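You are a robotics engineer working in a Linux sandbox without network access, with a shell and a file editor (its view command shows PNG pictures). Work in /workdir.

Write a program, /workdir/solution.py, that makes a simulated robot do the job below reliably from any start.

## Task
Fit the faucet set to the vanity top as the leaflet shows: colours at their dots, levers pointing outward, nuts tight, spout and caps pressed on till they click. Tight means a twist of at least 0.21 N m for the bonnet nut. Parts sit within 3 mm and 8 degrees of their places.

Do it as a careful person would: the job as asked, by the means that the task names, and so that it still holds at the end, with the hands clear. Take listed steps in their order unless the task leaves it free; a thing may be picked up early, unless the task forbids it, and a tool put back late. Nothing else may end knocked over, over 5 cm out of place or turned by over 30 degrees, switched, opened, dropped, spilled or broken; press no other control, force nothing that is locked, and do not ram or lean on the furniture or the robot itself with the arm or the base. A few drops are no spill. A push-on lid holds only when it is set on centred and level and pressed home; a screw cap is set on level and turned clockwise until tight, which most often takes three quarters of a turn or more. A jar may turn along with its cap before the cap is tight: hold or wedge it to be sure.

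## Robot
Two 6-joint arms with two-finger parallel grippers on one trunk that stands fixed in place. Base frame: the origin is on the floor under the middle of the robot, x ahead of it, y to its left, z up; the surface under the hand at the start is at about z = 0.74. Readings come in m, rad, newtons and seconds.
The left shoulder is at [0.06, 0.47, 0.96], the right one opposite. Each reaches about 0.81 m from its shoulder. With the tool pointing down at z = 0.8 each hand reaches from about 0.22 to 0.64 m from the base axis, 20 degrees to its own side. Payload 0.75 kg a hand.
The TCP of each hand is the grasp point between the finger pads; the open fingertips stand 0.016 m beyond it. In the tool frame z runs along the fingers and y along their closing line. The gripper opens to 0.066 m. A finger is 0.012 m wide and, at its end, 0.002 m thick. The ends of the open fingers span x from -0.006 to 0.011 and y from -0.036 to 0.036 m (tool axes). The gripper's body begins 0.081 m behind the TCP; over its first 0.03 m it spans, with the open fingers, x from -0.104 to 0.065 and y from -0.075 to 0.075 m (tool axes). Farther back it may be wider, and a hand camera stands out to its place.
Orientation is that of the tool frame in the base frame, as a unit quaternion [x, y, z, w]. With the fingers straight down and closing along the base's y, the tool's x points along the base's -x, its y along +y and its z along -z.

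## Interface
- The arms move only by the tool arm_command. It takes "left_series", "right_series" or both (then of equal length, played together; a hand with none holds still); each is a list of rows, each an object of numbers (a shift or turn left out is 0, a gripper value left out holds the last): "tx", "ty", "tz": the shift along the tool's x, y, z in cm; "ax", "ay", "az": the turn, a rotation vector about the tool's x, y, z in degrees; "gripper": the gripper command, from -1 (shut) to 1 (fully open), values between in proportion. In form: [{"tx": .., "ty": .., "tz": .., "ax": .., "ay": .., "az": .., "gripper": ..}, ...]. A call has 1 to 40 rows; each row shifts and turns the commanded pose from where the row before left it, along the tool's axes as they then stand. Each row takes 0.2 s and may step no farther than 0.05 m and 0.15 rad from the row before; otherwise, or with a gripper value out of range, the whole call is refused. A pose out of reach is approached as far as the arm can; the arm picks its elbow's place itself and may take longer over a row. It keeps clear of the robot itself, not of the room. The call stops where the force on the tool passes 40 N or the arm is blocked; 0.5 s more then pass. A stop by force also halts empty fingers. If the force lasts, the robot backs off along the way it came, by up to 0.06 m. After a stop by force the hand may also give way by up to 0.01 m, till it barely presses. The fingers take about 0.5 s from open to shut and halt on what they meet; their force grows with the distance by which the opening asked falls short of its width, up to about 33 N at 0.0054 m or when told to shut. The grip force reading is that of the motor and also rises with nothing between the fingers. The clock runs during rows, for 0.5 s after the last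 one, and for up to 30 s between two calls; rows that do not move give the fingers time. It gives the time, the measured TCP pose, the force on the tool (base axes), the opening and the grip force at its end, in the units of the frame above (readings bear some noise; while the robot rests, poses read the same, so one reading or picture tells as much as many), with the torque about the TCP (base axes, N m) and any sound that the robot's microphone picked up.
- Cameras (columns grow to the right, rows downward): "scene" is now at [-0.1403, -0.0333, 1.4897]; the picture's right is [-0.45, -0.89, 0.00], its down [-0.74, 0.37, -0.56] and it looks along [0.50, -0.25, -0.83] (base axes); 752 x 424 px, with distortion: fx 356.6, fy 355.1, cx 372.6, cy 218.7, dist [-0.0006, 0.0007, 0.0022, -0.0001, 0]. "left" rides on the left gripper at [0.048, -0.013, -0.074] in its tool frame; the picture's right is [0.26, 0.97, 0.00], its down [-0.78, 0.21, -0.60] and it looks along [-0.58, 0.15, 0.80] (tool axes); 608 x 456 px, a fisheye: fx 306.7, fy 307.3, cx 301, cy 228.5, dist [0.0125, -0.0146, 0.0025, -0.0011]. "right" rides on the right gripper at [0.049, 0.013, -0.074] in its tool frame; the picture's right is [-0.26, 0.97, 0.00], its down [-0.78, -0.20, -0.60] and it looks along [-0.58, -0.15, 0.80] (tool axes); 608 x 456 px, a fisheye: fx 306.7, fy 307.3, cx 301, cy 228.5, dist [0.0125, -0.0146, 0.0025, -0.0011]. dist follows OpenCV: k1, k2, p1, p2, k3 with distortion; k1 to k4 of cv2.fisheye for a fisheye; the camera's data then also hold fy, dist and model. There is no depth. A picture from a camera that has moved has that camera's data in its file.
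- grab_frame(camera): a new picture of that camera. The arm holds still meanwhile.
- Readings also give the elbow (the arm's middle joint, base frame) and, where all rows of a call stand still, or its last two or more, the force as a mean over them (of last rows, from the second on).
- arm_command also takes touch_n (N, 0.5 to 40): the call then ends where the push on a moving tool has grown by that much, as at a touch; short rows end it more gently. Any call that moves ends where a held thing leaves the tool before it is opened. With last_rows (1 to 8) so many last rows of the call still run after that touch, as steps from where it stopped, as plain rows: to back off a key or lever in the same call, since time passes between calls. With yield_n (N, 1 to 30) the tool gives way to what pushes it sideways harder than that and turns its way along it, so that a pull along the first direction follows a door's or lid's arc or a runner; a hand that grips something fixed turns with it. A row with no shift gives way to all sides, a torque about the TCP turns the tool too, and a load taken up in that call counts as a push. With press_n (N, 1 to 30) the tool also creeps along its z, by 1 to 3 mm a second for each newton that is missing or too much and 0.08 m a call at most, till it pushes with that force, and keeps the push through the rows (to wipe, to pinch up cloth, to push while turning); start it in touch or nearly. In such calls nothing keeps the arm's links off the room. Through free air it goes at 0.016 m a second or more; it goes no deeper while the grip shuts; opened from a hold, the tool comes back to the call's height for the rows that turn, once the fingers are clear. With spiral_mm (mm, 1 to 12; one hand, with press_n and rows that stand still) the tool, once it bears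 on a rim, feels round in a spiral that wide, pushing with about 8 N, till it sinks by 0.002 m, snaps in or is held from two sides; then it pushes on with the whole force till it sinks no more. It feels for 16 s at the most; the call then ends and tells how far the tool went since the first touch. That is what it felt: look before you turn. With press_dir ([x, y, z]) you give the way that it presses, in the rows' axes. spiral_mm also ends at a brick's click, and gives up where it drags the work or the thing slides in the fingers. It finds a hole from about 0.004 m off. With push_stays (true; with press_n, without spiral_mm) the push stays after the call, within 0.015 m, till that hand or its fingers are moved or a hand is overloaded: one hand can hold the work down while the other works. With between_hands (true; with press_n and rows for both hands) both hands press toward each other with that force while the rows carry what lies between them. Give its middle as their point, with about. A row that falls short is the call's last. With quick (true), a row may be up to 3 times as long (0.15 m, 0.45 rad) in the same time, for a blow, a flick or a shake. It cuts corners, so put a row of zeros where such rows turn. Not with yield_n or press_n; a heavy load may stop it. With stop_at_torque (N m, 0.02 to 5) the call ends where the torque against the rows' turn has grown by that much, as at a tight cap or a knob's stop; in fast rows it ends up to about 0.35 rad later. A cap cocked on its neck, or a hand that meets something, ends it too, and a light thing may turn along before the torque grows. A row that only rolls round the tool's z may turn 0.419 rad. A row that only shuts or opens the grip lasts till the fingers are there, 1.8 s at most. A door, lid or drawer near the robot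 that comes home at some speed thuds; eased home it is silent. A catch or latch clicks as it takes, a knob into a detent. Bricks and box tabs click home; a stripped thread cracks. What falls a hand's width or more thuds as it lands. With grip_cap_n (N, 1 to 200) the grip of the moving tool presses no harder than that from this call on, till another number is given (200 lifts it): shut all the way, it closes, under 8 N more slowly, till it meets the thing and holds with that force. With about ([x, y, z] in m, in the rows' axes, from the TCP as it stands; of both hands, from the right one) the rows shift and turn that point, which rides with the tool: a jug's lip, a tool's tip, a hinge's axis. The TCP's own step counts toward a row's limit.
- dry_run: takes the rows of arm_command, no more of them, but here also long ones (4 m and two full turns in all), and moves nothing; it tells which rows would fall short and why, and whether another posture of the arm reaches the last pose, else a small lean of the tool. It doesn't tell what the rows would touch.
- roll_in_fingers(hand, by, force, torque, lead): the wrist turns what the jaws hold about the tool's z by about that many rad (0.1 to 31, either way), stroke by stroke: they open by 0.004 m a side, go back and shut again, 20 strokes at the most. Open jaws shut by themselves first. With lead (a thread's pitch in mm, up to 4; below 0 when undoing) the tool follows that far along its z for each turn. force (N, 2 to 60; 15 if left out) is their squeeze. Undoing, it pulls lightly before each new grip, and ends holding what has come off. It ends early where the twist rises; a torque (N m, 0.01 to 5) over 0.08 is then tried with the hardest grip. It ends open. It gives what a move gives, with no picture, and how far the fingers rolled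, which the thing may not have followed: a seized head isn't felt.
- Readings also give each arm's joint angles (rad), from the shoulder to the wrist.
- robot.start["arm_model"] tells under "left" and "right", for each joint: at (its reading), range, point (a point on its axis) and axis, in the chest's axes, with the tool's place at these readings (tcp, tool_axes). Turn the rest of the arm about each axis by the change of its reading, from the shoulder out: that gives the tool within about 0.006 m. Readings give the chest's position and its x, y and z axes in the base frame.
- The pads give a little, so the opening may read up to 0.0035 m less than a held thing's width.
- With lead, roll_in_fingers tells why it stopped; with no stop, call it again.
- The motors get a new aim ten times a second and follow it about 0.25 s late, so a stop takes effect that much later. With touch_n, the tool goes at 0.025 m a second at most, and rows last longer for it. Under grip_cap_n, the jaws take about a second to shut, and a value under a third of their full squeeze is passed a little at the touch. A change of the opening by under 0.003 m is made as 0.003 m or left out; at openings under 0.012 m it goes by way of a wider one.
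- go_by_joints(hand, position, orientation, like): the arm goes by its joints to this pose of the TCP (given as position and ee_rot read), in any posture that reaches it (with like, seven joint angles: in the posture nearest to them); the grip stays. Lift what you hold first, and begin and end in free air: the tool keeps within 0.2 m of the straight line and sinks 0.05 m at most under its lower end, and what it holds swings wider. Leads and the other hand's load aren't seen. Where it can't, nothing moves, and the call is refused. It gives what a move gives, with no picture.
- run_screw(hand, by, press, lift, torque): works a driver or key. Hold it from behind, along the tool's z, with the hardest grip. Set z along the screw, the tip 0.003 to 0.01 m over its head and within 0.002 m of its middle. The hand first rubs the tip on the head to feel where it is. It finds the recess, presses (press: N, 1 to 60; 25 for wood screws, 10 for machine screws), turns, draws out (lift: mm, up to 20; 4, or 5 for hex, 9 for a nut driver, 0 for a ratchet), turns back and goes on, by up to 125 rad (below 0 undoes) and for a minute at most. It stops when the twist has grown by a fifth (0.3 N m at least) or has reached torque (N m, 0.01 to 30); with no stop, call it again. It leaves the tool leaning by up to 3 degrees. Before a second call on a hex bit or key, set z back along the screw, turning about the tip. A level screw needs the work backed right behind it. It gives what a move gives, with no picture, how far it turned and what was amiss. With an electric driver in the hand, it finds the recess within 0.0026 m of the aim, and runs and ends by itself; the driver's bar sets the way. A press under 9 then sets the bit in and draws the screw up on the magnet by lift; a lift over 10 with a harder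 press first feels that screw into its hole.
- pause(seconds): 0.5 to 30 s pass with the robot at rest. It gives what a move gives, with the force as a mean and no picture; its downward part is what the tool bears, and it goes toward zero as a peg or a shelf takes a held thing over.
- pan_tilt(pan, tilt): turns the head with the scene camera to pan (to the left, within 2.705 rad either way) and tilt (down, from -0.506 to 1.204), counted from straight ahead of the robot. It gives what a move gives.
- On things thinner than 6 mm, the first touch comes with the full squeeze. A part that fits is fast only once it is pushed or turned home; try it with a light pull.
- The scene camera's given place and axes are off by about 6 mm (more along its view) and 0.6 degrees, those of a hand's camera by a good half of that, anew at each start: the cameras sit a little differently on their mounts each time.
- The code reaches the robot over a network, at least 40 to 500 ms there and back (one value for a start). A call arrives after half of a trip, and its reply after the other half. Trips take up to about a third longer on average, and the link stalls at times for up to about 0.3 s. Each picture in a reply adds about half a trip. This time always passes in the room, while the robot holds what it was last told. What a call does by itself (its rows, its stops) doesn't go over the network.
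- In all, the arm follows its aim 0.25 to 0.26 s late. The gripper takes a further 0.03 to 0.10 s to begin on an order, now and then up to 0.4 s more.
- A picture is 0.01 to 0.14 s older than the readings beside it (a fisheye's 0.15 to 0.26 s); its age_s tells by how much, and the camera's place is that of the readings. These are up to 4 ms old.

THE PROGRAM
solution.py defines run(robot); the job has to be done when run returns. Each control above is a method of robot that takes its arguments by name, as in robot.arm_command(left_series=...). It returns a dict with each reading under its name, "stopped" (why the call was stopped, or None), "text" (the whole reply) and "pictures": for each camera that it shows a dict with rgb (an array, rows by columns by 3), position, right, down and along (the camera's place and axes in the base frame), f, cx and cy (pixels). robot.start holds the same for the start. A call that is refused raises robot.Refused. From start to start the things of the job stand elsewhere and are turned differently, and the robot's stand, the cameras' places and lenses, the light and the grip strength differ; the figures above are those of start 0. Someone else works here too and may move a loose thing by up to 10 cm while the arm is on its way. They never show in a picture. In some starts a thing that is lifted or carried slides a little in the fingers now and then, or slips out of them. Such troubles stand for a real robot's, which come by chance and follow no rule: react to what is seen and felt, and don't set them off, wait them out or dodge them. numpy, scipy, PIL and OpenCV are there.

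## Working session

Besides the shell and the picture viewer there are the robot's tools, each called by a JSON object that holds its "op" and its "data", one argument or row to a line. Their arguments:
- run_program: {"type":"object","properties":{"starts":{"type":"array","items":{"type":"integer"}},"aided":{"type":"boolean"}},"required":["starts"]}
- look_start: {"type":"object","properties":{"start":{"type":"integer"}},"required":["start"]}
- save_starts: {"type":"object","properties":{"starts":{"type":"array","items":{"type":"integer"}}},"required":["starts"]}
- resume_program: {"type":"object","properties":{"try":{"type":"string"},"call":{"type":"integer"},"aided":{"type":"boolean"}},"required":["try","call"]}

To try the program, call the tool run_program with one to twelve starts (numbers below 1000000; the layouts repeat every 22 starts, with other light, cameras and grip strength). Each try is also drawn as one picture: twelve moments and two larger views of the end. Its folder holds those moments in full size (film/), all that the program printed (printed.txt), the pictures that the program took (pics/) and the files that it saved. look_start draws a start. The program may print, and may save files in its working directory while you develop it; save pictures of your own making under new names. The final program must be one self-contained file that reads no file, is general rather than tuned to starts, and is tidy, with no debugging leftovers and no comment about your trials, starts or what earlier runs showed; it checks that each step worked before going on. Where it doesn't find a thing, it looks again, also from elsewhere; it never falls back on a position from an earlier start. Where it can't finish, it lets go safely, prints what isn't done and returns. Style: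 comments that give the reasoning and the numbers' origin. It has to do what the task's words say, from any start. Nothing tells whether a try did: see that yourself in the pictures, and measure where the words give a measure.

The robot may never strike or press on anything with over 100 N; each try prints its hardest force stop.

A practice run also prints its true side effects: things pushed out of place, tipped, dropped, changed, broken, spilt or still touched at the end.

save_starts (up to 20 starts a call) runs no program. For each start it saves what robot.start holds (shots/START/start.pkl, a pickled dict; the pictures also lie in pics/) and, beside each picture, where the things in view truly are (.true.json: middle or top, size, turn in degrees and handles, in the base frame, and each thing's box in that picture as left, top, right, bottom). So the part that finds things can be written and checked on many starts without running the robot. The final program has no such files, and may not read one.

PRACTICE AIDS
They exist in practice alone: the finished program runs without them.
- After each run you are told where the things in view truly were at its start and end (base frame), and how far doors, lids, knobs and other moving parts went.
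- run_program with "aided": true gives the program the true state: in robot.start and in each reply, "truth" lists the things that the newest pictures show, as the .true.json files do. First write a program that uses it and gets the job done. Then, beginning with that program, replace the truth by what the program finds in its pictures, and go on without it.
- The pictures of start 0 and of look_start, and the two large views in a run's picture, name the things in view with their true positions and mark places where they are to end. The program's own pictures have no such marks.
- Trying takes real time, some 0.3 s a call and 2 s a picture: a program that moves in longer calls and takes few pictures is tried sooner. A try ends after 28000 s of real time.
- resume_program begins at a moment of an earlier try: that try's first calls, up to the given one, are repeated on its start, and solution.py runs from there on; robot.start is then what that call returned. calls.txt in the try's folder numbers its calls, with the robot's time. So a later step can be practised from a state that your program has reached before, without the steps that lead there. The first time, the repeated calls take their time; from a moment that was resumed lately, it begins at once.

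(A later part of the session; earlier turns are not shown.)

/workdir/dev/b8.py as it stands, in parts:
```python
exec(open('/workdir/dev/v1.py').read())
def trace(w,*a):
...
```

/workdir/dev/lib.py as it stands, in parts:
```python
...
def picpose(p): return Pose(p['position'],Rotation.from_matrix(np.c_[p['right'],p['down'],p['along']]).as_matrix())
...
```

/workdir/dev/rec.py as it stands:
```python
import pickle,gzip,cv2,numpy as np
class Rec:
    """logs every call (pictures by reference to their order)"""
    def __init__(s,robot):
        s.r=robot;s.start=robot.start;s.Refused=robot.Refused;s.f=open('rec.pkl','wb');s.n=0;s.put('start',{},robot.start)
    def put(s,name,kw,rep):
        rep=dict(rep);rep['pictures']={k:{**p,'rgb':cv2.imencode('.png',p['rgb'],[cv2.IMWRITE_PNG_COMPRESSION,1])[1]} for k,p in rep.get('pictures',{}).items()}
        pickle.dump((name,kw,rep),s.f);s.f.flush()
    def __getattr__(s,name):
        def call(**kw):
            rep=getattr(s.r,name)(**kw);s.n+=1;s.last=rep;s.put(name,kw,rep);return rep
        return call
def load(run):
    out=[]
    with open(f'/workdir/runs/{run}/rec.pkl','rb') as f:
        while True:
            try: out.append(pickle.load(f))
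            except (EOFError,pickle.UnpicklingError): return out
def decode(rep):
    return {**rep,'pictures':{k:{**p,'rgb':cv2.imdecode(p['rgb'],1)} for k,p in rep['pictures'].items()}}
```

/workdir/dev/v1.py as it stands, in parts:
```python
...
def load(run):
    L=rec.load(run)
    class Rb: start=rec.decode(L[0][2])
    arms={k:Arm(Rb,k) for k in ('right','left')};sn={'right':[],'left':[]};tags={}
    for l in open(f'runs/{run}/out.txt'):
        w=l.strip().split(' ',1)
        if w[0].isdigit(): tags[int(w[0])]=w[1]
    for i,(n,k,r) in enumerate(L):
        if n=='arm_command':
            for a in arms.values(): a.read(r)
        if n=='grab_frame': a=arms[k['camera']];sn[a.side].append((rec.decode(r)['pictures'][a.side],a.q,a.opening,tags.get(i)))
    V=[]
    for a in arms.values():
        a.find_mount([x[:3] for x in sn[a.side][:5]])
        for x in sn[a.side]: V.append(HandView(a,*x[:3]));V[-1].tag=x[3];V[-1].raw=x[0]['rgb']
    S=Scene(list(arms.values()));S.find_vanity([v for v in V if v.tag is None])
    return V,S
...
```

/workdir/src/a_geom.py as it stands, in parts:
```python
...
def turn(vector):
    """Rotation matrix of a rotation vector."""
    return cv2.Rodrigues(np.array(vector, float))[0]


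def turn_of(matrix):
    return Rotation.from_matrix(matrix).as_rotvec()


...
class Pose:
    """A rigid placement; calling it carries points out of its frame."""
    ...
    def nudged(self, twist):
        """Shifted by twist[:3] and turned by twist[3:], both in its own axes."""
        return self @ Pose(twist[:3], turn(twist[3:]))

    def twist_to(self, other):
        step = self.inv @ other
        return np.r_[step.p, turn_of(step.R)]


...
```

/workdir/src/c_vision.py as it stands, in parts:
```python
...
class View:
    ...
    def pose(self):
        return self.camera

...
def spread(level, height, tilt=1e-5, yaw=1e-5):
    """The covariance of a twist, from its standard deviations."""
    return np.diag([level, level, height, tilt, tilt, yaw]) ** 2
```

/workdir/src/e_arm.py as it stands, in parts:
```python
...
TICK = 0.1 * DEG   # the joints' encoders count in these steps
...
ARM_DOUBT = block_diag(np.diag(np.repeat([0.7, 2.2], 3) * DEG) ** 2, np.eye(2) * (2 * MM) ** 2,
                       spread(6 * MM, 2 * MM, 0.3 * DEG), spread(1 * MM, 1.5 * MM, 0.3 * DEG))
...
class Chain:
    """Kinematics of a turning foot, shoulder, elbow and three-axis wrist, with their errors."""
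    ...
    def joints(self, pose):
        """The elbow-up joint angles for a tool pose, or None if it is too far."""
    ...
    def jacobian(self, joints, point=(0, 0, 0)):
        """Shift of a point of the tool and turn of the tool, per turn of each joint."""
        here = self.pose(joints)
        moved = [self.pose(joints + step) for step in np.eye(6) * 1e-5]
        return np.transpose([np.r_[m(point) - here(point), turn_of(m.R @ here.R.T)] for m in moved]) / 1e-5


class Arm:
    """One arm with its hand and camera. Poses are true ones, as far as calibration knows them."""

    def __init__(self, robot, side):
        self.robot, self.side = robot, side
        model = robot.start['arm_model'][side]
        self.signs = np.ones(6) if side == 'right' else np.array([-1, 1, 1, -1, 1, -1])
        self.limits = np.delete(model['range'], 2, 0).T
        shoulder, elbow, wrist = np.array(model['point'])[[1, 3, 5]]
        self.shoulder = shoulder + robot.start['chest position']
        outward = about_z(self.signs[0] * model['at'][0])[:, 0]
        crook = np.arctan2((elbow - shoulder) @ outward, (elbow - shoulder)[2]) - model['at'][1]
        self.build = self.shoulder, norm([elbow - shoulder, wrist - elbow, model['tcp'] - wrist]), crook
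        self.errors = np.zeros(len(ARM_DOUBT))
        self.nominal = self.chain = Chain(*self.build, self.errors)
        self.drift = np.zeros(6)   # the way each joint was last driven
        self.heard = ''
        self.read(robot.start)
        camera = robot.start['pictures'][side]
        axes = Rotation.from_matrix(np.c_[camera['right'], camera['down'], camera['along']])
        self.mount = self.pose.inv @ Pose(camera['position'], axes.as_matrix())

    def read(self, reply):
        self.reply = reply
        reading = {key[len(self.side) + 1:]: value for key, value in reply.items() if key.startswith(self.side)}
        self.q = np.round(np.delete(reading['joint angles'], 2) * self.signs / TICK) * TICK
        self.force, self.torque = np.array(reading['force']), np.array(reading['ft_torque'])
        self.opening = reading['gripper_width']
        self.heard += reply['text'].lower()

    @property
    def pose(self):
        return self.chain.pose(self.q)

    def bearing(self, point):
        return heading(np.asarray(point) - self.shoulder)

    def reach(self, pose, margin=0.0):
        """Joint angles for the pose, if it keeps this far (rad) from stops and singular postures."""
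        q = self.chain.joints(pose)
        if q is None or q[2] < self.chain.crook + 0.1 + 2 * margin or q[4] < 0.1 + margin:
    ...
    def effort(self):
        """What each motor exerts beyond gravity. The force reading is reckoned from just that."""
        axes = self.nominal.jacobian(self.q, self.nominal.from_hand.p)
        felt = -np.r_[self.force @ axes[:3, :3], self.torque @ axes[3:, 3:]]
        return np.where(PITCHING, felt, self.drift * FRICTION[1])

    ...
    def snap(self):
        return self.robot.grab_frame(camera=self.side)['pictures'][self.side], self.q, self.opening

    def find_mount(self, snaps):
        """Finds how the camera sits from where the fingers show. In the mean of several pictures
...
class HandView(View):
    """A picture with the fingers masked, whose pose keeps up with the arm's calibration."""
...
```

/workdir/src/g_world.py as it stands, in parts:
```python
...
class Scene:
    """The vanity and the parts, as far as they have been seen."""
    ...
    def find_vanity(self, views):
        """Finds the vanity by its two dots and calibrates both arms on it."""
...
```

{"op": "run_program", "data": {
  "starts": [0,22]
}}

```text
start 0: the program ran to its end; ended at 155 s after 102 calls; force stops 0; side effects: none; picture: runs/010_start0/film.png
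truly, at the start (base frame, m): red-banded cartridge middle [0.458, -0.014, 0.782], turned -122.0 degrees; handle bell middle [0.362, 0.064, 0.763], turned -74.0 degrees; faucet lever middle [0.528, -0.6, 0.766], turned -97.0 degrees; blue-banded cartridge middle [0.522, 0.088, 0.782], turned -122.0 degrees; handle bell middle [0.34, -0.662, 0.763], turned -75.0 degrees; faucet lever middle [0.607, -0.61, 0.766], turned -97.0 degrees; base ring middle [0.238, -0.037, 0.744], turned -73.0 degrees; base ring middle [0.294, -0.549, 0.744], turned -91.0 degrees; base ring middle [0.23, 0.096, 0.744], turned -101.0 degrees; seal sleeve middle [0.294, 0.074, 0.749], turned -76.0 degrees; lift pin middle [0.49, 0.037, 0.79], turned -122.0 degrees; drain stopper middle [0.342, -0.769, 0.762], turned -77.0 degrees; bonnet nut middle [0.362, -0.069, 0.749], turned -70.0 degrees; red index cap middle [0.235, -0.691, 0.747], turned -88.0 degrees; blue index cap middle [0.334, 0.164, 0.747], turned -57.0 degrees; faucet spout middle [0.557, -0.704, 0.829], turned -97.0 degrees
truly, at the end (base frame, m): red-banded cartridge middle [0.458, -0.014, 0.782], turned -122.0 degrees; handle bell middle [0.362, 0.064, 0.763], turned -74.0 degrees; faucet lever middle [0.528, -0.6, 0.766], turned -97.0 degrees; blue-banded cartridge middle [0.522, 0.088, 0.782], turned -122.0 degrees; handle bell middle [0.34, -0.662, 0.763], turned -75.0 degrees; faucet lever middle [0.607, -0.61, 0.766], turned -97.0 degrees; base ring middle [0.238, -0.037, 0.744], turned -73.0 degrees; base ring middle [0.294, -0.549, 0.744], turned -91.0 degrees; base ring middle [0.23, 0.096, 0.744], turned -101.0 degrees; seal sleeve middle [0.294, 0.074, 0.749], turned -76.0 degrees; lift pin middle [0.49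, 0.037, 0.79], turned -122.0 degrees; drain stopper middle [0.342, -0.769, 0.762], turned -77.0 degrees; bonnet nut middle [0.362, -0.069, 0.749], turned -70.0 degrees; red index cap middle [0.235, -0.691, 0.747], turned -88.0 degrees; blue index cap middle [0.334, 0.164, 0.747], turned -57.0 degrees; faucet spout middle [0.557, -0.704, 0.829], turned -97.0 degrees

start 22: the program ran to its end; ended at 179 s after 44 calls; force stops 0; side effects: none; picture: runs/010_start22/film.png
truly, at the start (base frame, m): red-banded cartridge middle [0.458, -0.014, 0.782], turned -122.0 degrees; handle bell middle [0.362, 0.064, 0.763], turned -74.0 degrees; faucet lever middle [0.528, -0.6, 0.766], turned -97.0 degrees; blue-banded cartridge middle [0.522, 0.088, 0.782], turned -122.0 degrees; handle bell middle [0.34, -0.662, 0.763], turned -75.0 degrees; faucet lever middle [0.607, -0.61, 0.766], turned -97.0 degrees; base ring middle [0.238, -0.037, 0.744], turned -73.0 degrees; base ring middle [0.294, -0.549, 0.744], turned -91.0 degrees; base ring middle [0.23, 0.096, 0.744], turned -101.0 degrees; seal sleeve middle [0.294, 0.074, 0.749], turned -76.0 degrees; lift pin middle [0.49, 0.037, 0.79], turned -122.0 degrees; drain stopper middle [0.342, -0.769, 0.762], turned -77.0 degrees; bonnet nut middle [0.362, -0.069, 0.749], turned -70.0 degrees; red index cap middle [0.235, -0.691, 0.747], turned -88.0 degrees; blue index cap middle [0.334, 0.164, 0.747], turned -57.0 degrees; faucet spout middle [0.557, -0.704, 0.829], turned -97.0 degrees
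truly, at the end (base frame, m): red-banded cartridge middle [0.458, -0.014, 0.782], turned -122.0 degrees; handle bell middle [0.362, 0.064, 0.763], turned -74.0 degrees; faucet lever middle [0.528, -0.6, 0.766], turned -97.0 degrees; blue-banded cartridge middle [0.522, 0.088, 0.782], turned -122.0 degrees; handle bell middle [0.34, -0.662, 0.763], turned -75.0 degrees; faucet lever middle [0.607, -0.61, 0.766], turned -97.0 degrees; base ring middle [0.238, -0.037, 0.744], turned -73.0 degrees; base ring middle [0.294, -0.549, 0.744], turned -91.0 degrees; base ring middle [0.23, 0.096, 0.744], turned -101.0 degrees; seal sleeve middle [0.294, 0.074, 0.749], turned -76.0 degrees; lift pin middle [0.49, 0.037, 0.79], turned -122.0 degrees; drain stopper middle [0.342, -0.769, 0.762], turned -77.0 degrees; bonnet nut middle [0.362, -0.069, 0.749], turned -70.0 degrees; red index cap middle [0.235, -0.691, 0.747], turned -88.0 degrees; blue index cap middle [0.334, 0.164, 0.747], turned -57.0 degrees; faucet spout middle [0.557, -0.704, 0.829], turned -97.0 degrees
```

```bash
cd /workdir && cat runs/010_start0/out.txt runs/010_start22/out.txt
```

```text
still
  0.2   0.3   0.5   0.7   0.7   0.9   1.0   1.0
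 -0.5  -0.4  -0.4  -0.2  -0.2  -0.1  -0.2  -0.2
  0.5   0.5   0.8   1.3   1.5   1.7   1.8   1.9
 -0.3  -1.0   0.8  -0.4   0.4   0.1   0.6   0.9
 -0.5   0.0  -0.6  -0.3   0.6  -0.2   0.1  -0.4
 -3.7  -3.3  -3.4  -2.3  -3.1  -2.7  -2.6  -2.7
    0     0     0     0     0     0     0     0
    0     0     1     1     1     1     1     1
    1     1     1     1     2     2     2     2
    0     0     0     0     0     0     0    -1
    0     0    -1    -1    -1    -1    -1    -1
    0     0     0     0     0     0     0     0
tiny
  1.2   1.2   1.1   1.2   1.2   1.2   1.4   1.4   1.5   1.4   1.5   1.6   1.5   1.5   1.5   1.5
 -0.1  -0.1  -0.0   0.0   0.0   0.0  -0.1  -0.1  -0.1  -0.0   0.0   0.0   0.1   0.1   0.1   0.2
  2.1   2.3   2.5   2.7   2.8   3.0   3.1   3.2   3.3   3.4   3.5   3.6   3.7   3.7   3.8   3.9
  0.4   1.1   1.7   1.1   1.6   1.9   1.8   1.0   1.6   0.9   0.2   2.3   1.8   1.1   1.3   1.4
 -0.0  -1.4  -0.7   0.7  -0.2   0.4   0.1  -0.1   0.4  -0.2  -0.2  -0.1   0.8   0.3   0.2  -0.1
 -2.3  -2.1  -2.1  -1.0  -1.0  -2.3  -1.9  -1.1  -2.4  -0.8  -1.7  -1.0  -0.2  -0.9  -1.0  -1.1
    0     0     0     0     0     0     0     0     1     1     1     1     1     1     1     1
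    1     2     2     2     2     2     2     2     2     2     3     3     3     3     3     3
    2     2     2     3     3     3     3     3     3     3     3     3     3     3     3     3
   -1    -1    -1    -1    -1    -1    -1    -1    -1    -1    -1    -1    -1    -1    -1    -1
   -1    -1    -1    -1    -2    -2    -2    -2    -2    -2    -2    -2    -2    -2    -2    -2
    0     0     0     0     0     0     0     0     0     0     0     0     0     0     0     0
tiny x8
  1.6   1.7   1.5   1.5   1.5   1.5   1.6   1.6   1.6   1.6   1.7   1.7
  0.3   0.3   0.4   0.4   0.4   0.4   0.4   0.5   0.5   0.5   0.6   0.6
  4.0   4.2   4.2   4.3   4.4   4.5   4.5   4.6   4.7   4.7   4.8   4.9
  0.4   1.5   0.7   1.1   1.1   1.3   0.8   0.5   0.9   0.2   0.1  -0.0
 -0.5  -0.3  -0.2   0.6  -0.2  -0.1  -1.3  -0.4  -0.3  -0.4  -0.7   0.4
 -0.5  -0.7  -0.7  -1.0  -1.4  -0.3  -1.0  -0.3   0.0  -0.0  -0.5   0.4
    1     1     1     1     1     1     1     1     1     1     1     1
    3     3     3     3     4     4     4     4     4     4     4     4
    3     3     3     3     3     3     3     3     3     3     3     3
   -1    -1    -1    -1    -1    -1    -1    -1    -1    -1    -1    -1
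   -2    -2    -2    -2    -2    -2    -2    -2    -2    -2    -2    -2
    0     0     0     0     0     0     0     0     0     0     0     0
y
  1.7   1.8   1.9   1.9   1.9   2.0   2.0   2.0   2.1   2.2   2.5   2.6   2.6   2.8   2.8   2.5   2.6   2.6   2.8   2.9
  0.6   0.6   0.6   1.2   1.2   1.2   1.6   2.1   2.2   2.2   2.5   2.6   3.1   3.8   4.3   4.5   5.1   5.1   5.2   5.8
  4.9   4.9   5.0   5.0   5.1   5.1   5.2   5.2   5.3   5.3   5.3   5.4   5.4   5.5   5.6   5.7   5.7   5.7   5.7   5.7
 -1.4  -1.5  -2.3  -1.1  -0.7  -1.2  -5.4   0.8  -5.5  -5.3  -4.2  -3.4  -2.1  -1.4  -2.1  -1.5  -1.5  -1.7  -1.6  -2.3
 -0.8   1.0  -0.5  -0.9  -0.5   0.2  -0.3  -0.5  -0.6   0.3  -0.8  -0.3  -0.6  -0.4  -1.1  -0.2  -1.0  -0.9   0.0  -1.6
 -1.6   0.2   0.0  -0.2  -0.7  -0.4   0.5   0.3   0.2   0.2  -0.8  -0.2   0.6   0.1  -1.5   0.1  -1.1   0.9  -0.6  -0.4
    1     1     1     2     2     2     3     4     4     4     4     4     5     5     6     6     7     7     7     8
    4     4     4     4     4     4     4     4     4     4     4     4     4     4     4     4     4     4     4     4
    3     4     4     4     4     4     4     4     4     4     5     5     5     5     5     5     5     5     6     6
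   -1    -1    -1    -1    -1    -1    -1    -1    -1    -1    -1    -1    -1    -2    -2    -2    -2    -2    -2    -2
   -2    -2    -2    -2    -2    -2    -2    -2    -2    -2    -2    -2    -3    -3    -3    -3    -3    -3    -3    -3
    0     0     0     0     0     0     1     1     1     1     1     1     2     3     4     4     5     5     5     6
z
  2.9   3.0   3.0   2.6   2.6   2.4   2.5   1.8   2.0   2.0   1.8   1.9   1.9   2.1   2.2   1.7   1.8   1.4   1.5   1.8
  5.9   5.9   5.9   6.3   6.3   6.3   6.3   6.5   6.5   6.5   6.4   6.4   6.4   6.5   6.5   6.6   6.5   6.5   6.6   6.5
  5.7   5.8   5.8   6.0   6.1   6.3   6.5   7.0   7.2   7.4   7.4   7.6   7.8   8.3   8.5   8.8   8.9   9.2   9.5  10.2
 -1.2  -0.8  -1.2  -4.1   1.2  -0.8  -0.6  -1.4  -1.3  -0.9  -2.2  -1.7  -1.6  -1.3  -2.3  -2.5  -0.0  -1.2  -1.0  -2.2
  0.0  -1.1  -0.6  -0.9   0.3  -0.6  -0.1  -0.0  -1.1   0.1  -1.2  -0.9  -0.9   0.1   0.4   0.2  -0.7  -0.7   0.1   0.8
 -0.8  -1.3  -0.8  -2.1  -1.9  -2.8  -2.3  -3.2  -2.5  -2.5  -3.0  -3.0  -3.4  -2.4  -2.6  -3.4  -3.6  -4.9  -4.0  -4.2
    8     8     8     9     9     9     9     9     9     9     9     9     9     9     9     9     9     9     9     9
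    4     4     4     4     4     4     4     4     4     4     4     5     5     5     5     5     5     5     6     6
    6     6     6     6     6     6     7     7     8     8     8     8     9     9     9     9    10    10    10    11
   -2    -2    -2    -2    -2    -2    -2    -2    -2    -2    -2    -2    -2    -2    -2    -2    -2    -2    -2    -3
   -3    -3    -3    -5    -5    -6    -6    -9    -9    -9   -10   -10   -11   -11   -11   -14   -14   -16   -16   -17
    6     6     6     7     7     7     7     7     7     7     7     7     7     7     7     7     7     7     7     7
x
  2.0   2.0   2.8   4.1   4.2   4.5   4.6   5.3   5.4   6.3   6.5   7.1   8.0   8.1   9.3   9.4  10.7  11.0  11.1  11.3  11.5  11.5  12.4  12.5
  6.6   6.8   6.6   6.6   6.6   6.7   6.7   6.7   6.7   6.7   6.6   6.5   6.7   6.7   6.6   6.6   6.6   6.6   6.6   6.7   6.7   6.7   6.4   6.5
 10.4  10.5  11.3  13.0  13.2  13.6  13.7  14.4  14.6  15.3  15.4  16.2  16.4  16.4  17.7  17.8  19.2  19.6  19.5  19.7  19.7  19.6  20.0  20.1
 -0.1  -1.2  -3.0  -1.6  -1.3  -2.0  -3.0  -6.7  -3.1  -7.1  -6.5  -7.1  -8.1  -7.9  -9.7  -8.0  -8.5 -11.4 -10.3 -11.4 -11.1  -9.9 -12.5 -12.2
 -1.0   0.2  -0.3  -0.5  -0.6  -0.6  -0.7  -0.7   0.1  -0.1  -0.0   0.4   0.0   0.4  -0.3   0.7   1.0   0.3   0.1  -0.4  -0.3  -0.5   0.1   0.2
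 -3.3  -3.7  -2.7  -2.7  -2.6  -1.9  -0.4  -1.6  -1.1   0.1   0.1  -1.1   0.5   0.7   0.7   1.2   1.8   0.8   3.8   0.4   1.3   1.6   2.7   1.8
    9     9     9     9     9     9     9     9     9     9     9     9     9     9     9     9     9     9     9     9     9     9     9     9
    6     6     6     6     7     7     7     7     7     7     7     6     6     6     6     6     6     5     5     5     5     4     4     4
   12    12    13    16    17    18    18    19    20    21    21    23    25    25    28    28    31    33    33    34    34    35    36    37
   -3    -3    -3    -3    -3    -3    -3    -3    -3    -3    -3    -3    -3    -3    -3    -3    -3    -3    -3    -3    -3    -3    -3    -3
  -17   -17   -18   -19   -20   -20   -20   -20   -20   -21   -21   -22   -22   -22   -24   -24   -26   -27   -27   -28   -28   -28   -28   -29
    7     7     7     7     7     7     7     7     7     7     7     7     7     7     7     7     7     7     7     7     7     7     7     7
updown
  0.9   1.3   1.3   1.4   1.7   1.4   0.0   0.4   1.3   1.7   2.8   0.8   0.5   1.5
 -0.3  -0.5  -0.5  -0.2  -0.3  -0.2  -0.1  -0.2  -0.1  -0.1  -0.1  -0.0  -0.0  -0.1
  0.8  -0.1   0.4  -0.0   0.1  -0.3   0.2  -0.8   0.6   0.7   0.6  -0.6  -0.7   0.5
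 -3.1  -2.2  -1.6  -2.2  -1.3  -1.7  -1.2  -0.8  -1.3  -3.4  -3.2  -0.9  -2.0  -2.4
 -0.3  -0.1   0.1  -0.4   1.0  -0.9  -0.1  -0.4  -0.4  -0.2  -0.8  -0.6   0.1   1.1
 -3.5  -3.8  -3.0  -3.9  -3.8  -4.0  -4.7  -3.7  -5.1  -3.2  -3.4  -4.5  -4.5  -4.0
    0     0     0     0     0     0     0     0     0     0     0     0     0     0
   -1    -3    -3    -3    -4    -3    -1    -3    -3    -3    -4    -3    -3    -3
    3     4     6     5     6     5     2     3     6     6     8     4     3     6
    0     0     0    -1    -1    -1    -1    -1    -1    -1    -1    -1    -1    -1
   -2    -2    -4    -3    -4    -3    -3    -2    -4    -4    -4    -3    -2    -5
    0    -1    -2    -2    -2    -2    -2    -2    -2    -2    -2    -2    -2    -2
updown slow
  1.1   0.9   0.9   0.8   0.4   0.9   0.2   1.4   0.3   0.6   0.4   0.3   0.9   0.9
 -0.1  -0.0   0.0   0.0  -0.1  -0.1  -0.1   0.1   0.4   0.1   0.1   0.2   0.1   0.1
  0.5   0.2   0.6   0.4   0.4   0.8   0.1   0.9   0.1   0.4  -0.5  -0.7  -0.1  -0.1
 -3.1  -1.6  -2.2  -1.9  -2.0  -1.6  -0.9  -3.2  -0.7  -1.9  -1.8  -1.5  -0.8  -1.7
 -0.7   0.5  -0.9   0.5  -0.5  -1.1  -0.7  -0.4  -0.2   0.4   0.4  -0.2   0.0  -0.6
 -3.9  -3.8  -2.7  -3.7  -3.9  -4.2  -4.2  -2.9  -4.2  -5.1  -4.2  -4.6  -4.4  -4.5
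    0     0     0     0     0     0     1     1     1     1     1     1     1     1
   -2    -2    -2    -2    -2    -2    -1    -2    -2    -2    -2    -3    -3    -3
    5     4     5     4     4     5     2     5     3     4     3     2     4     4
   -1    -1    -1    -1    -1    -1    -1    -1    -1    -1    -1    -1    -1    -1
   -4    -4    -4    -4    -4    -4    -2    -2    -3    -4    -2    -2    -2    -3
   -2    -2    -2    -2    -2    -2    -2    -2    -2    -2    -2    -2    -2    -2
updown vslow
  0.6   1.2   1.0   1.5   0.8   1.0   1.6   0.9   1.4   1.9   0.9   1.3   1.2   1.4
  0.2   0.2   0.2   0.1   0.1   0.3   0.3   0.3   0.3   0.6   0.5   0.5   0.5   0.2
 -0.1   0.1   0.3   0.7  -0.1  -0.3   0.6   0.7   0.9   1.9   0.3   0.6   0.1   1.1
 -1.4   1.8  -1.3   0.5  -2.5   0.8   3.2  -2.6   1.8   5.8  -1.0  -1.8  -1.9   1.1
 -0.3  -1.0   0.4  -0.2  -0.0  -0.0  -0.3   0.1   0.3  -0.4  -0.4   0.3   0.7   0.1
 -3.4  -4.1  -3.5  -3.1  -3.9  -3.7  -3.1  -4.0  -3.9  -3.0  -2.8  -3.8  -4.3  -3.7
    1     1     1     1     1     1     1     1     1     1     1     1     1     1
   -3    -2    -2    -2    -2    -3    -2    -2    -2    -1    -2    -2    -3    -1
    4     4     4     5     3     4     4     4     5     6     4     5     5     5
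   -1    -1    -2    -2    -2    -2    -2    -2    -2    -2    -2    -2    -2    -2
   -3    -2    -3    -3    -2    -2    -1    -4    -3    -4    -3    -4    -4    -3
   -2    -1    -1    -1    -1    -1    -1    -1    -1    -1    -1    -1    -1    -1
clock: 178.7
left_position: [0.3364, 0.1077, 1.0087]
left_ee_rot: [0.002, 1.0, 0.008, -0.004]
left_force: [-0.1, 0.8, 0.7]
left_mean force: [-0.26, 0.13, -0.21]
left_ft_torque: [0.01, -0.01, -0.01]
left_gripper_width: 0.066
left_grip_force: 0.0
left_joint angles: [0.92, 0.353, 0.0, 1.26, -0.003, 1.548, 0.916]
left_elbow: [0.157, 0.3431, 1.2209]
right_position: [0.4773, -0.249, 0.9482]
right_ee_rot: [-0.241, 0.967, 0.021, 0.083]
right_force: [-1.6, -0.7, 3.5]
right_mean force: [-0.2, 0.15, 3.26]
right_ft_torque: [-0.14, 0.26, -0.01]
right_gripper_width: 0.066
right_grip_force: 0.1
right_joint angles: [0.487, 0.316, 0.0, 1.532, 0.0, 1.124, -0.002]
right_elbow: [0.1919, -0.3998, 1.2269]
right joints allow a turn about the tool's z of: [2.967, -2.967]
chest position: [-0.0, 0.0, 0.9601]
chest axes: [[1.0, 0.0, 0.0], [0.0, 1.0, 0.0], [0.0, 0.0, 1.0]]
head pan, tilt: [-0.347, 0.956]
```

```bash
cd /workdir && cat > dev/c1.py <<'EOF'
exec(open('/workdir/dev/v1.py').read())
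for run in ('009_start0','009_start17','008_start4'):
  L=rec.load(run)
  class Rb: start=rec.decode(L[0][2])
  for side in ('right','left'):
    a=Arm(Rb,side);D=[];M=[];cmd=Pose(Rb.start[side+'_position'],a.pose.R);LE=[];W=[];Q=[];EF=[]
    for n,k,r in L:
        if n=='arm_command':
            a.read(r)
            if side+'_series' in k:
                qs=[a.nominal.joints(cmd)]
                for row in k[side+'_series']:
                    t=np.array([row.get(x,0) for x in ('tx','ty','tz','ax','ay','az')])*np.repeat([.01,DEG],3);cmd=cmd.nudged(t)
                    if t.any(): qs.append(a.nominal.joints(cmd))
                D.append(r[side+'_position']-a.pose.p)
                if len(qs)>3 and qs[-1] is not None and qs[-2] is not None and not t.any(): LE.append(qs[-1]-a.q);W.append(qs[-1]-qs[-2]);Q.append(a.q);EF.append(a.effort())
        if n=='grab_frame' and k['camera']==side:
            M.append(a.mount.twist_to(a.pose.inv@picpose(r['pictures'][side])));pp=r['pictures'][side]
    print(run,side,'pos-fk',np.mean(D,0)*1000,np.std(D,0)*1000,'mount',np.mean(M,0)*1000,np.std(M,0)*1000)
    LE=np.array(LE)*1000;W=np.array(W)
    for sg in (1,-1): print(sg,' '.join('%5.1f(%.1f,%d)'%(np.mean(x),np.std(x),len(x)) if len(x) else '   -   ' for j in range(6) for x in [LE[W[:,j]*sg>.02,j]]))
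    EF=np.array(EF);print('   lead~effort',[(np.polyfit(EF[:,j],LE[:,j],1).round(1).tolist(),np.std(LE[:,j]-np.polyval(np.polyfit(EF[:,j],LE[:,j],1),EF[:,j])).round(1).item()) for j in (1,2,4)])
print({k:v for k,v in pp.items() if k!='rgb'});print(Rb.start['arm_model']['right'])
EOF
python3 dev/c1.py
```

```text
009_start0 right pos-fk [ 0.1  -0.04 -0.02] [0.24 0.21 0.3 ] mount [ 0.   -0.42 -0.04  1.25  1.46  0.43] [0.57 0.38 0.49 1.17 0.94 1.18]
1   4.9(4.5,2)   6.0(6.6,22)  -6.6(9.7,14) -18.9(11.8,6)   7.3(5.4,4)  12.5(12.5,10)
-1   0.6(0.8,2)  -9.5(4.3,3) -10.4(9.1,2) -24.4(16.9,8)  -4.2(6.8,19)   3.3(14.9,14)
   lead~effort [([5.5, -2.2], 7.0), ([2.1, -8.0], 8.3), ([11.8, -0.0], 7.1)]
009_start0 left pos-fk [ 0.18 -0.14  0.01] [0.26 0.29 0.3 ] mount [ 0.12 -0.33 -0.73  0.07 -0.25  0.49] [0.34 0.24 0.29 1.04 1.02 1.55]
1  -2.1(4.8,4)   5.4(4.8,20)  12.8(10.6,8)   5.1(0.0,1)   7.5(5.6,7)   2.4(5.5,16)
-1   4.0(0.0,1) -10.1(4.3,4)   3.7(1.2,2)  -3.3(3.9,7)  -5.0(7.2,17)  -4.9(4.7,5)
   lead~effort [([5.9, -4.9], 6.6), ([4.3, 5.9], 8.1), ([22.7, 0.4], 7.0)]
009_start17 right pos-fk [-0.07 -0.04 -0.14] [0.24 0.25 0.25] mount [-0.58 -0.37  0.08  2.13  0.23 -1.04] [0.45 0.42 0.54 1.34 1.05 1.61]
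1  14.8(2.9,2)   2.1(7.6,21)  -9.8(17.1,18) -13.6(15.2,5)   9.3(5.8,4)   5.4(14.4,11)
-1  10.0(5.7,2)  -7.5(7.9,5) -21.1(4.0,2) -15.6(13.0,8)   3.1(9.6,20)   4.7(12.4,11)
   lead~effort [([2.7, -0.8], 7.5), ([2.8, -10.1], 15.1), ([16.2, 7.2], 8.8)]
009_start17 left pos-fk [-0.17  0.01 -0.1 ] [0.26 0.23 0.32] mount [ 0.06 -0.13 -0.12  0.02  0.1   1.23] [0.3  0.27 0.35 1.42 1.26 1.7 ]
1   5.9(6.6,4)   5.8(6.4,18)   4.8(10.5,10) -16.3(10.8,5)   2.3(5.2,7)   0.1(6.1,12)
-1  -0.2(0.0,1)  -2.2(5.7,3) -21.4(13.3,3) -12.8(5.3,2)  -2.1(4.9,14)   3.6(9.8,9)
   lead~effort [([5.0, -3.1], 8.3), ([8.5, -6.4], 10.7), ([11.2, 0.1], 4.9)]
008_start4 right pos-fk [ 0.06 -0.08 -0.02] [0.24 0.28 0.29] mount [ 0.09 -0.07  0.26 -0.6  -0.64 -0.67] [0.31 0.3  0.18 0.85 0.76 0.71]
1   5.2(3.5,5)   4.6(4.0,6)   5.7(7.5,5)  -9.5(1.8,2)   4.1(6.3,7)   8.9(6.0,4)
-1   8.0(3.6,6) -17.2(6.1,4) -17.6(6.6,6) -11.0(0.0,1)   3.6(0.6,2)   1.7(5.2,8)
   lead~effort [([5.6, -1.7], 3.4), ([8.2, -5.0], 9.6), ([12.2, 2.4], 5.1)]
008_start4 left pos-fk [ 0.17 -0.07  0.14] [0.19 0.31 0.4 ] mount [ 0.09  0.19  0.35  0.43 -0.27  0.07] [0.18 0.22 0.29 0.85 0.81 1.11]
1  -3.2(3.1,5)   0.2(9.2,5)  13.3(10.6,3)  -2.0(0.0,1)  -0.4(6.4,6)  -0.6(6.0,4)
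-1  -1.5(2.1,3)  -5.4(2.2,2)  -3.4(15.1,4)   2.0(0.0,1)  -6.6(8.1,3)  -7.4(2.9,3)
   lead~effort [([5.8, -5.7], 8.6), ([8.6, 6.1], 11.1), ([22.6, -5.1], 6.9)]
{'position': array([ 0.24, -0.02,  1.11]), 'right': array([ 0.4,  0.9, -0.2]), 'down': array([ 0.64, -0.12,  0.76]), 'along': array([ 0.66, -0.43, -0.62]), 'f': 306.7, 'cx': 301.0, 'cy': 228.5, 'fy': 307.3, 'dist': array([ 0.01, -0.01,  0.  , -0.  ]), 'model': 'fisheye', 'age_s': 0.229}
{'at': [0.93689, 0.42534, 0.0, 1.14878, 0.00035, 1.58458, 0.93183], 'range': [[-3.05433, 3.05433], [-1.81514, 1.22173], [0.0, 0.0], [0.03491, 3.10669], [-3.05433, 3.05433], [-1.8326, 2.19911], [-3.05433, 3.05433]], 'point': [[0.06, -0.47, -0.0481], [0.06, -0.47, 0.0], [0.06, -0.47, 0.0], [0.1654, -0.3265, 0.2487], [0.2839, -0.1654, 0.248], [0.3431, -0.0848, 0.2477], [0.342, -0.0862, 0.143]], 'axis': [[0.0, 0.0, 1.0], [-0.8058, 0.5922, 0.0], [0.0, 0.0, 0.0], [-0.8058, 0.5922, 0.0], [0.5922, 0.8058, -0.0034], [-0.8058, 0.5922, 0.0004], [-0.0104, -0.0136, -0.9999]], 'slides': [False, False, False, False, False, False, False], 'tcp': [0.3411, -0.0875, 0.048], 'tool_axes': [[-0.9999, -0.0044, 0.0097], [-0.0045, 0.9999, -0.0136], [-0.0096, -0.0136, -0.9999]]}
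```

```bash
cd /workdir && cat > dev/c2.py <<'EOF'
exec(open('/workdir/dev/v1.py').read())
L=rec.load('009_start17');side='right'
class Rb: start=rec.decode(L[0][2])
for mode in ('plain','r1','r2','turnfirst'):
    a=Arm(Rb,side);cmd=Pose(Rb.start[side+'_position'],a.pose.R);E=[]
    for n,k,r in L:
        if n=='arm_command' and side+'_series' in k:
            a.read(r);mx=0
            for row in k[side+'_series']:
                t=np.array([row.get(x,0) for x in ('tx','ty','tz','ax','ay','az')])
                if mode=='r1': t=np.r_[t[:3].round(2),t[3:].round(1)]
                if mode=='r2': t=t.round(1)
                t=t*np.repeat([.01,DEG],3);cmd=cmd.nudged(t) if mode!='turnfirst' else cmd@Pose(R=turn(t[3:]))@Pose(t[:3])
            if not t.any(): E.append(np.r_[(cmd.p-a.nominal.pose(a.q+GIVE*a.effort()).p),turn_of(cmd.R@a.nominal.pose(a.q+GIVE*a.effort()).R.T),len(k[side+'_series'])*.001])
    E=np.array(E)*1000;print(mode,E.std(0),np.diff(E,axis=0).std(0))
    if mode=='plain':
        for r in E.T: print(' '.join('%3d'%round(x) for x in r))
EOF
python3 dev/c2.py; head -c 600 runs/009_start17/calls.txt
```

```text
plain [ 1.76  3.    3.24  7.71  5.28  3.4  13.93] [ 1.78  2.8   4.02  7.36  5.23  3.69 19.91]
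  1   2   2   0   2   1   2   2   2   4   3   2   1   0   4   2   4   4   4   2   1  -1  -1   2   0  -2  -2   1   1  -1  -1   0  -1
  3   0   1   2   1  -5  -6  -3  -3  -6  -2  -4  -3  -1  -3  -5  -2  -3  -5  -3  -8  -5  -9  -6  -8  -7  -4  -5  -7  -4  -7  -4   2
  0   1   1   1   1   5   5   3   4   4   8   4   6   6   3  14   6  10   5  11   6   3   7  10   6   4   2   4   3   6   3   6  -1
 -2  -8 -12 -17 -14 -19 -26 -17 -15 -17 -17 -21 -18 -23 -24 -37 -16 -29 -26 -30 -30 -24 -33 -31 -26 -31 -20 -27 -29 -25 -29 -33 -16
 -3   1  -2   1   1  -9  -8  -5  -7  -8 -12 -12  -9   2  -4  -9 -12 -11  -6  -6  -2   4  -2  -4   0   3   3  -9   3  -3   4   4   4
  3  -2   4   7   4   4   2   7   6   2   3   3   4   4   5   8   0   0   1   5   2   0  -8  -2  -1  -3   1   5   4   1  -1   6   7
  7   5  10   8  12  30   4  40   1  38  39  31  21  16  30  36   5  34  25  34  40  32   4  32   4  29  37   4   6   6  10  10  39
r1 [ 2.2   2.92  3.19  7.65 10.04 14.57 13.93] [ 2.98  2.69  3.68  8.38  7.56  8.49 19.91]
r2 [ 7.9   7.06  9.52  7.65 10.04 14.57 13.93] [ 4.46  4.3   4.16  8.38  7.56  8.49 19.91]
turnfirst [73.93 41.    4.66  7.71  5.28  3.4  13.93] [14.89 15.92  4.38  7.36  5.23  3.69 19.91]
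1 2.0 s arm_command
2 4.1 s arm_command
3 4.4 s grab_frame
4 6.3 s arm_command
5 6.5 s grab_frame
6 9.4 s arm_command
7 9.7 s grab_frame
8 12.1 s arm_command
9 12.4 s grab_frame
10 15.7 s arm_command
11 18.9 s arm_command
12 19.2 s grab_frame
13 21.9 s arm_command
14 22.1 s grab_frame
15 24.8 s arm_command
16 25.1 s grab_frame
17 28.6 s arm_command
18 37.3 s arm_command
19 37.5 s grab_frame
20 46.4 s arm_command
21 48.0 s arm_command
22 48.2 s grab_frame
23 57.1 s arm_command
24 58.1 s arm_command
25 58.3 s grab_frame
26 66.8 s arm_command
27 67.0 s grab_frame
28 75.8 s arm_command
29 76.0 s g
```

```bash
cd /workdir && python3 - <<'EOF'
s=open('src/e_arm.py').read()
a=s.index("        self.drift = np.zeros(6)");b=s.index("    @property\n    def pose(self):\n        return self.chain.pose(self.q)")
s=s[:a]+'''        self.drift = np.zeros(6)   # the way each joint was last driven, or 0 if that isn't known
        self.heard, self.load, self.held = '', None, None   # the part in hand, and its pose there
        self.read(robot.start)
        self.mount = self.read_mount = self.pose.inv @ camera_of(robot.start['pictures'][side])

    def read(self, reply):
        self.reply = reply
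        reading = {key[len(self.side) + 1:]: value for key, value in reply.items() if key.startswith(self.side)}
        # The joints and the turn read to about 0.6 mrad, the position to 0.08 mm: all are merged.
        q = np.delete(reading['joint angles'], 2) * self.signs
        pose, weights = self.nominal.pose(q), np.repeat([0.6 / 0.08, 1], 3)
        off = np.r_[reading['position'] - pose.p, turn_of(Rotation.from_quat(reading['ee_rot']).as_matrix() @ pose.R.T)]
        slopes = self.nominal.jacobian(q) * weights[:, None]
        self.q = q + np.linalg.solve(slopes.T @ slopes + np.eye(6), slopes.T @ (off * weights))
        self.force = np.array(reading.get('mean force', reading['force']))
        self.torque, self.opening = np.array(reading['ft_torque']), reading['gripper_width']
        self.heard += reply['text'].lower()

'''+s[b:]
s=s.replace('''        return self.robot.grab_frame(camera=self.side)['pictures'][self.side], self.q, self.opening
''','''        picture = self.robot.grab_frame(camera=self.side)['pictures'][self.side]
        return picture, self.nominal.joints(camera_of(picture) @ self.read_mount.inv), self.opening
''')
s=s.replace("class Arm:",'''def camera_of(picture):
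    axes = Rotation.from_matrix(np.c_[picture['right'], picture['down'], picture['along']])
    return Pose(picture['position'], axes.as_matrix())


class Arm:''')
open('src/e_arm.py','w').write(s)
s=open('dev/v1.py').read()
s=s.replace("a.side],a.q,a.opening","a.side],a.q if os.environ.get('OLD') else a.nominal.joints(camera_of(r['pictures'][a.side])@a.read_mount.inv),a.opening")
open('dev/v1.py','w').write(s)
EOF
cat > dev/c3.py <<'EOF'
exec(open('/workdir/dev/v1.py').read())
from scipy.optimize import least_squares
for run in ('007_start0','007_start22'):
    L=pickle.load(open(f'runs/{run}/log.pkl','rb'));st=pickle.load(open('shots/%s/start.pkl'%run.split('start')[1],'rb'))
    class Rb: start=st
    a=Arm(Rb,'right');P=[e for e in L if e['kind']=='pic' and e['tag'] in('rep','rnd')];sn=[];Q=[]
    for e in P:
        a.read({'text':'',**e['rep']});q=a.nominal.joints(camera_of(e['pic'])@a.read_mount.inv);sn.append((e['pic'],q,a.opening));Q.append((np.round(np.delete(e['rep']['right_joint angles'],2)/TICK)*TICK,a.q,q))
    a.find_mount(sn[-6:]);V=[HandView(a,*x) for x in sn];S=Scene([a]);S.find_vanity(V[-8:]);obs=[]
    for v,q in zip(V,Q):
        m=v.fit(VANITY,S.vanity.pose,spread(.003,.003,.01,.01),reaches=(5,3,2,1.5,1.2))
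        if m.score>.6 and m.seen>.5: obs.append((q,v.pose.inv@m.pose,np.linalg.cholesky(np.linalg.inv(np.linalg.inv(m.information)*.1+spread(1e-4,1e-4,5e-4,5e-4))).T))
    for k in range(3):
      for extra in (0,1):
        def res(x,raw=False):
            c=Chain(*a.build,x[:20]);o=[]
            for q,rel,W in obs:
                q=q[k];t=(c.pose(q+extra*(x[20:26]*np.sin(q)+x[26:]*np.cos(q)))@a.mount@rel).twist_to(S.vanity.pose);o.append(t if raw else W@t)
            return np.array(o) if raw else np.r_[np.ravel(o),x/np.r_[np.sqrt(np.diag(ARM_DOUBT)),[.02]*12]]
        x=least_squares(res,np.r_[a.errors,np.zeros(12)],x_scale=1e-3).x;print(run,len(obs),k,extra,res(x,1).std(0)*1000,x[20:]*1000 if extra and k==2 else '')
EOF
python3 dev/c3.py
```

```text
007_start0 48 0 0 [0.3  0.34 0.43 2.16 2.44 1.38] 
007_start0 48 0 1 [0.29 0.32 0.4  1.93 2.17 1.33] 
007_start0 48 1 0 [0.22 0.22 0.38 2.12 2.44 1.36] 
007_start0 48 1 1 [0.24 0.21 0.33 1.93 2.2  1.36] 
007_start0 48 2 0 [0.18 0.22 0.38 2.11 2.33 1.13] 
007_start0 48 2 1 [0.18 0.2  0.34 1.91 2.   1.13] [-2.89  2.09 -0.96  2.29  4.99 -0.39 -2.6  -2.16 -4.66  5.03 -0.41  0.26]Traceback (most recent call last):
  File "/workdir/dev/c3.py", line 9, in <module>
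    a.find_mount(sn[-6:]);V=[HandView(a,*x) for x in sn];S=Scene([a]);S.find_vanity(V[-8:]);obs=[]
                                                                      ~~~~~~~~~~~~~^^^^^^^^
  File "/workdir/src/g_world.py", line 148, in find_vanity
    raise Trouble('the vanity was not found')
Trouble: the vanity was not found
```

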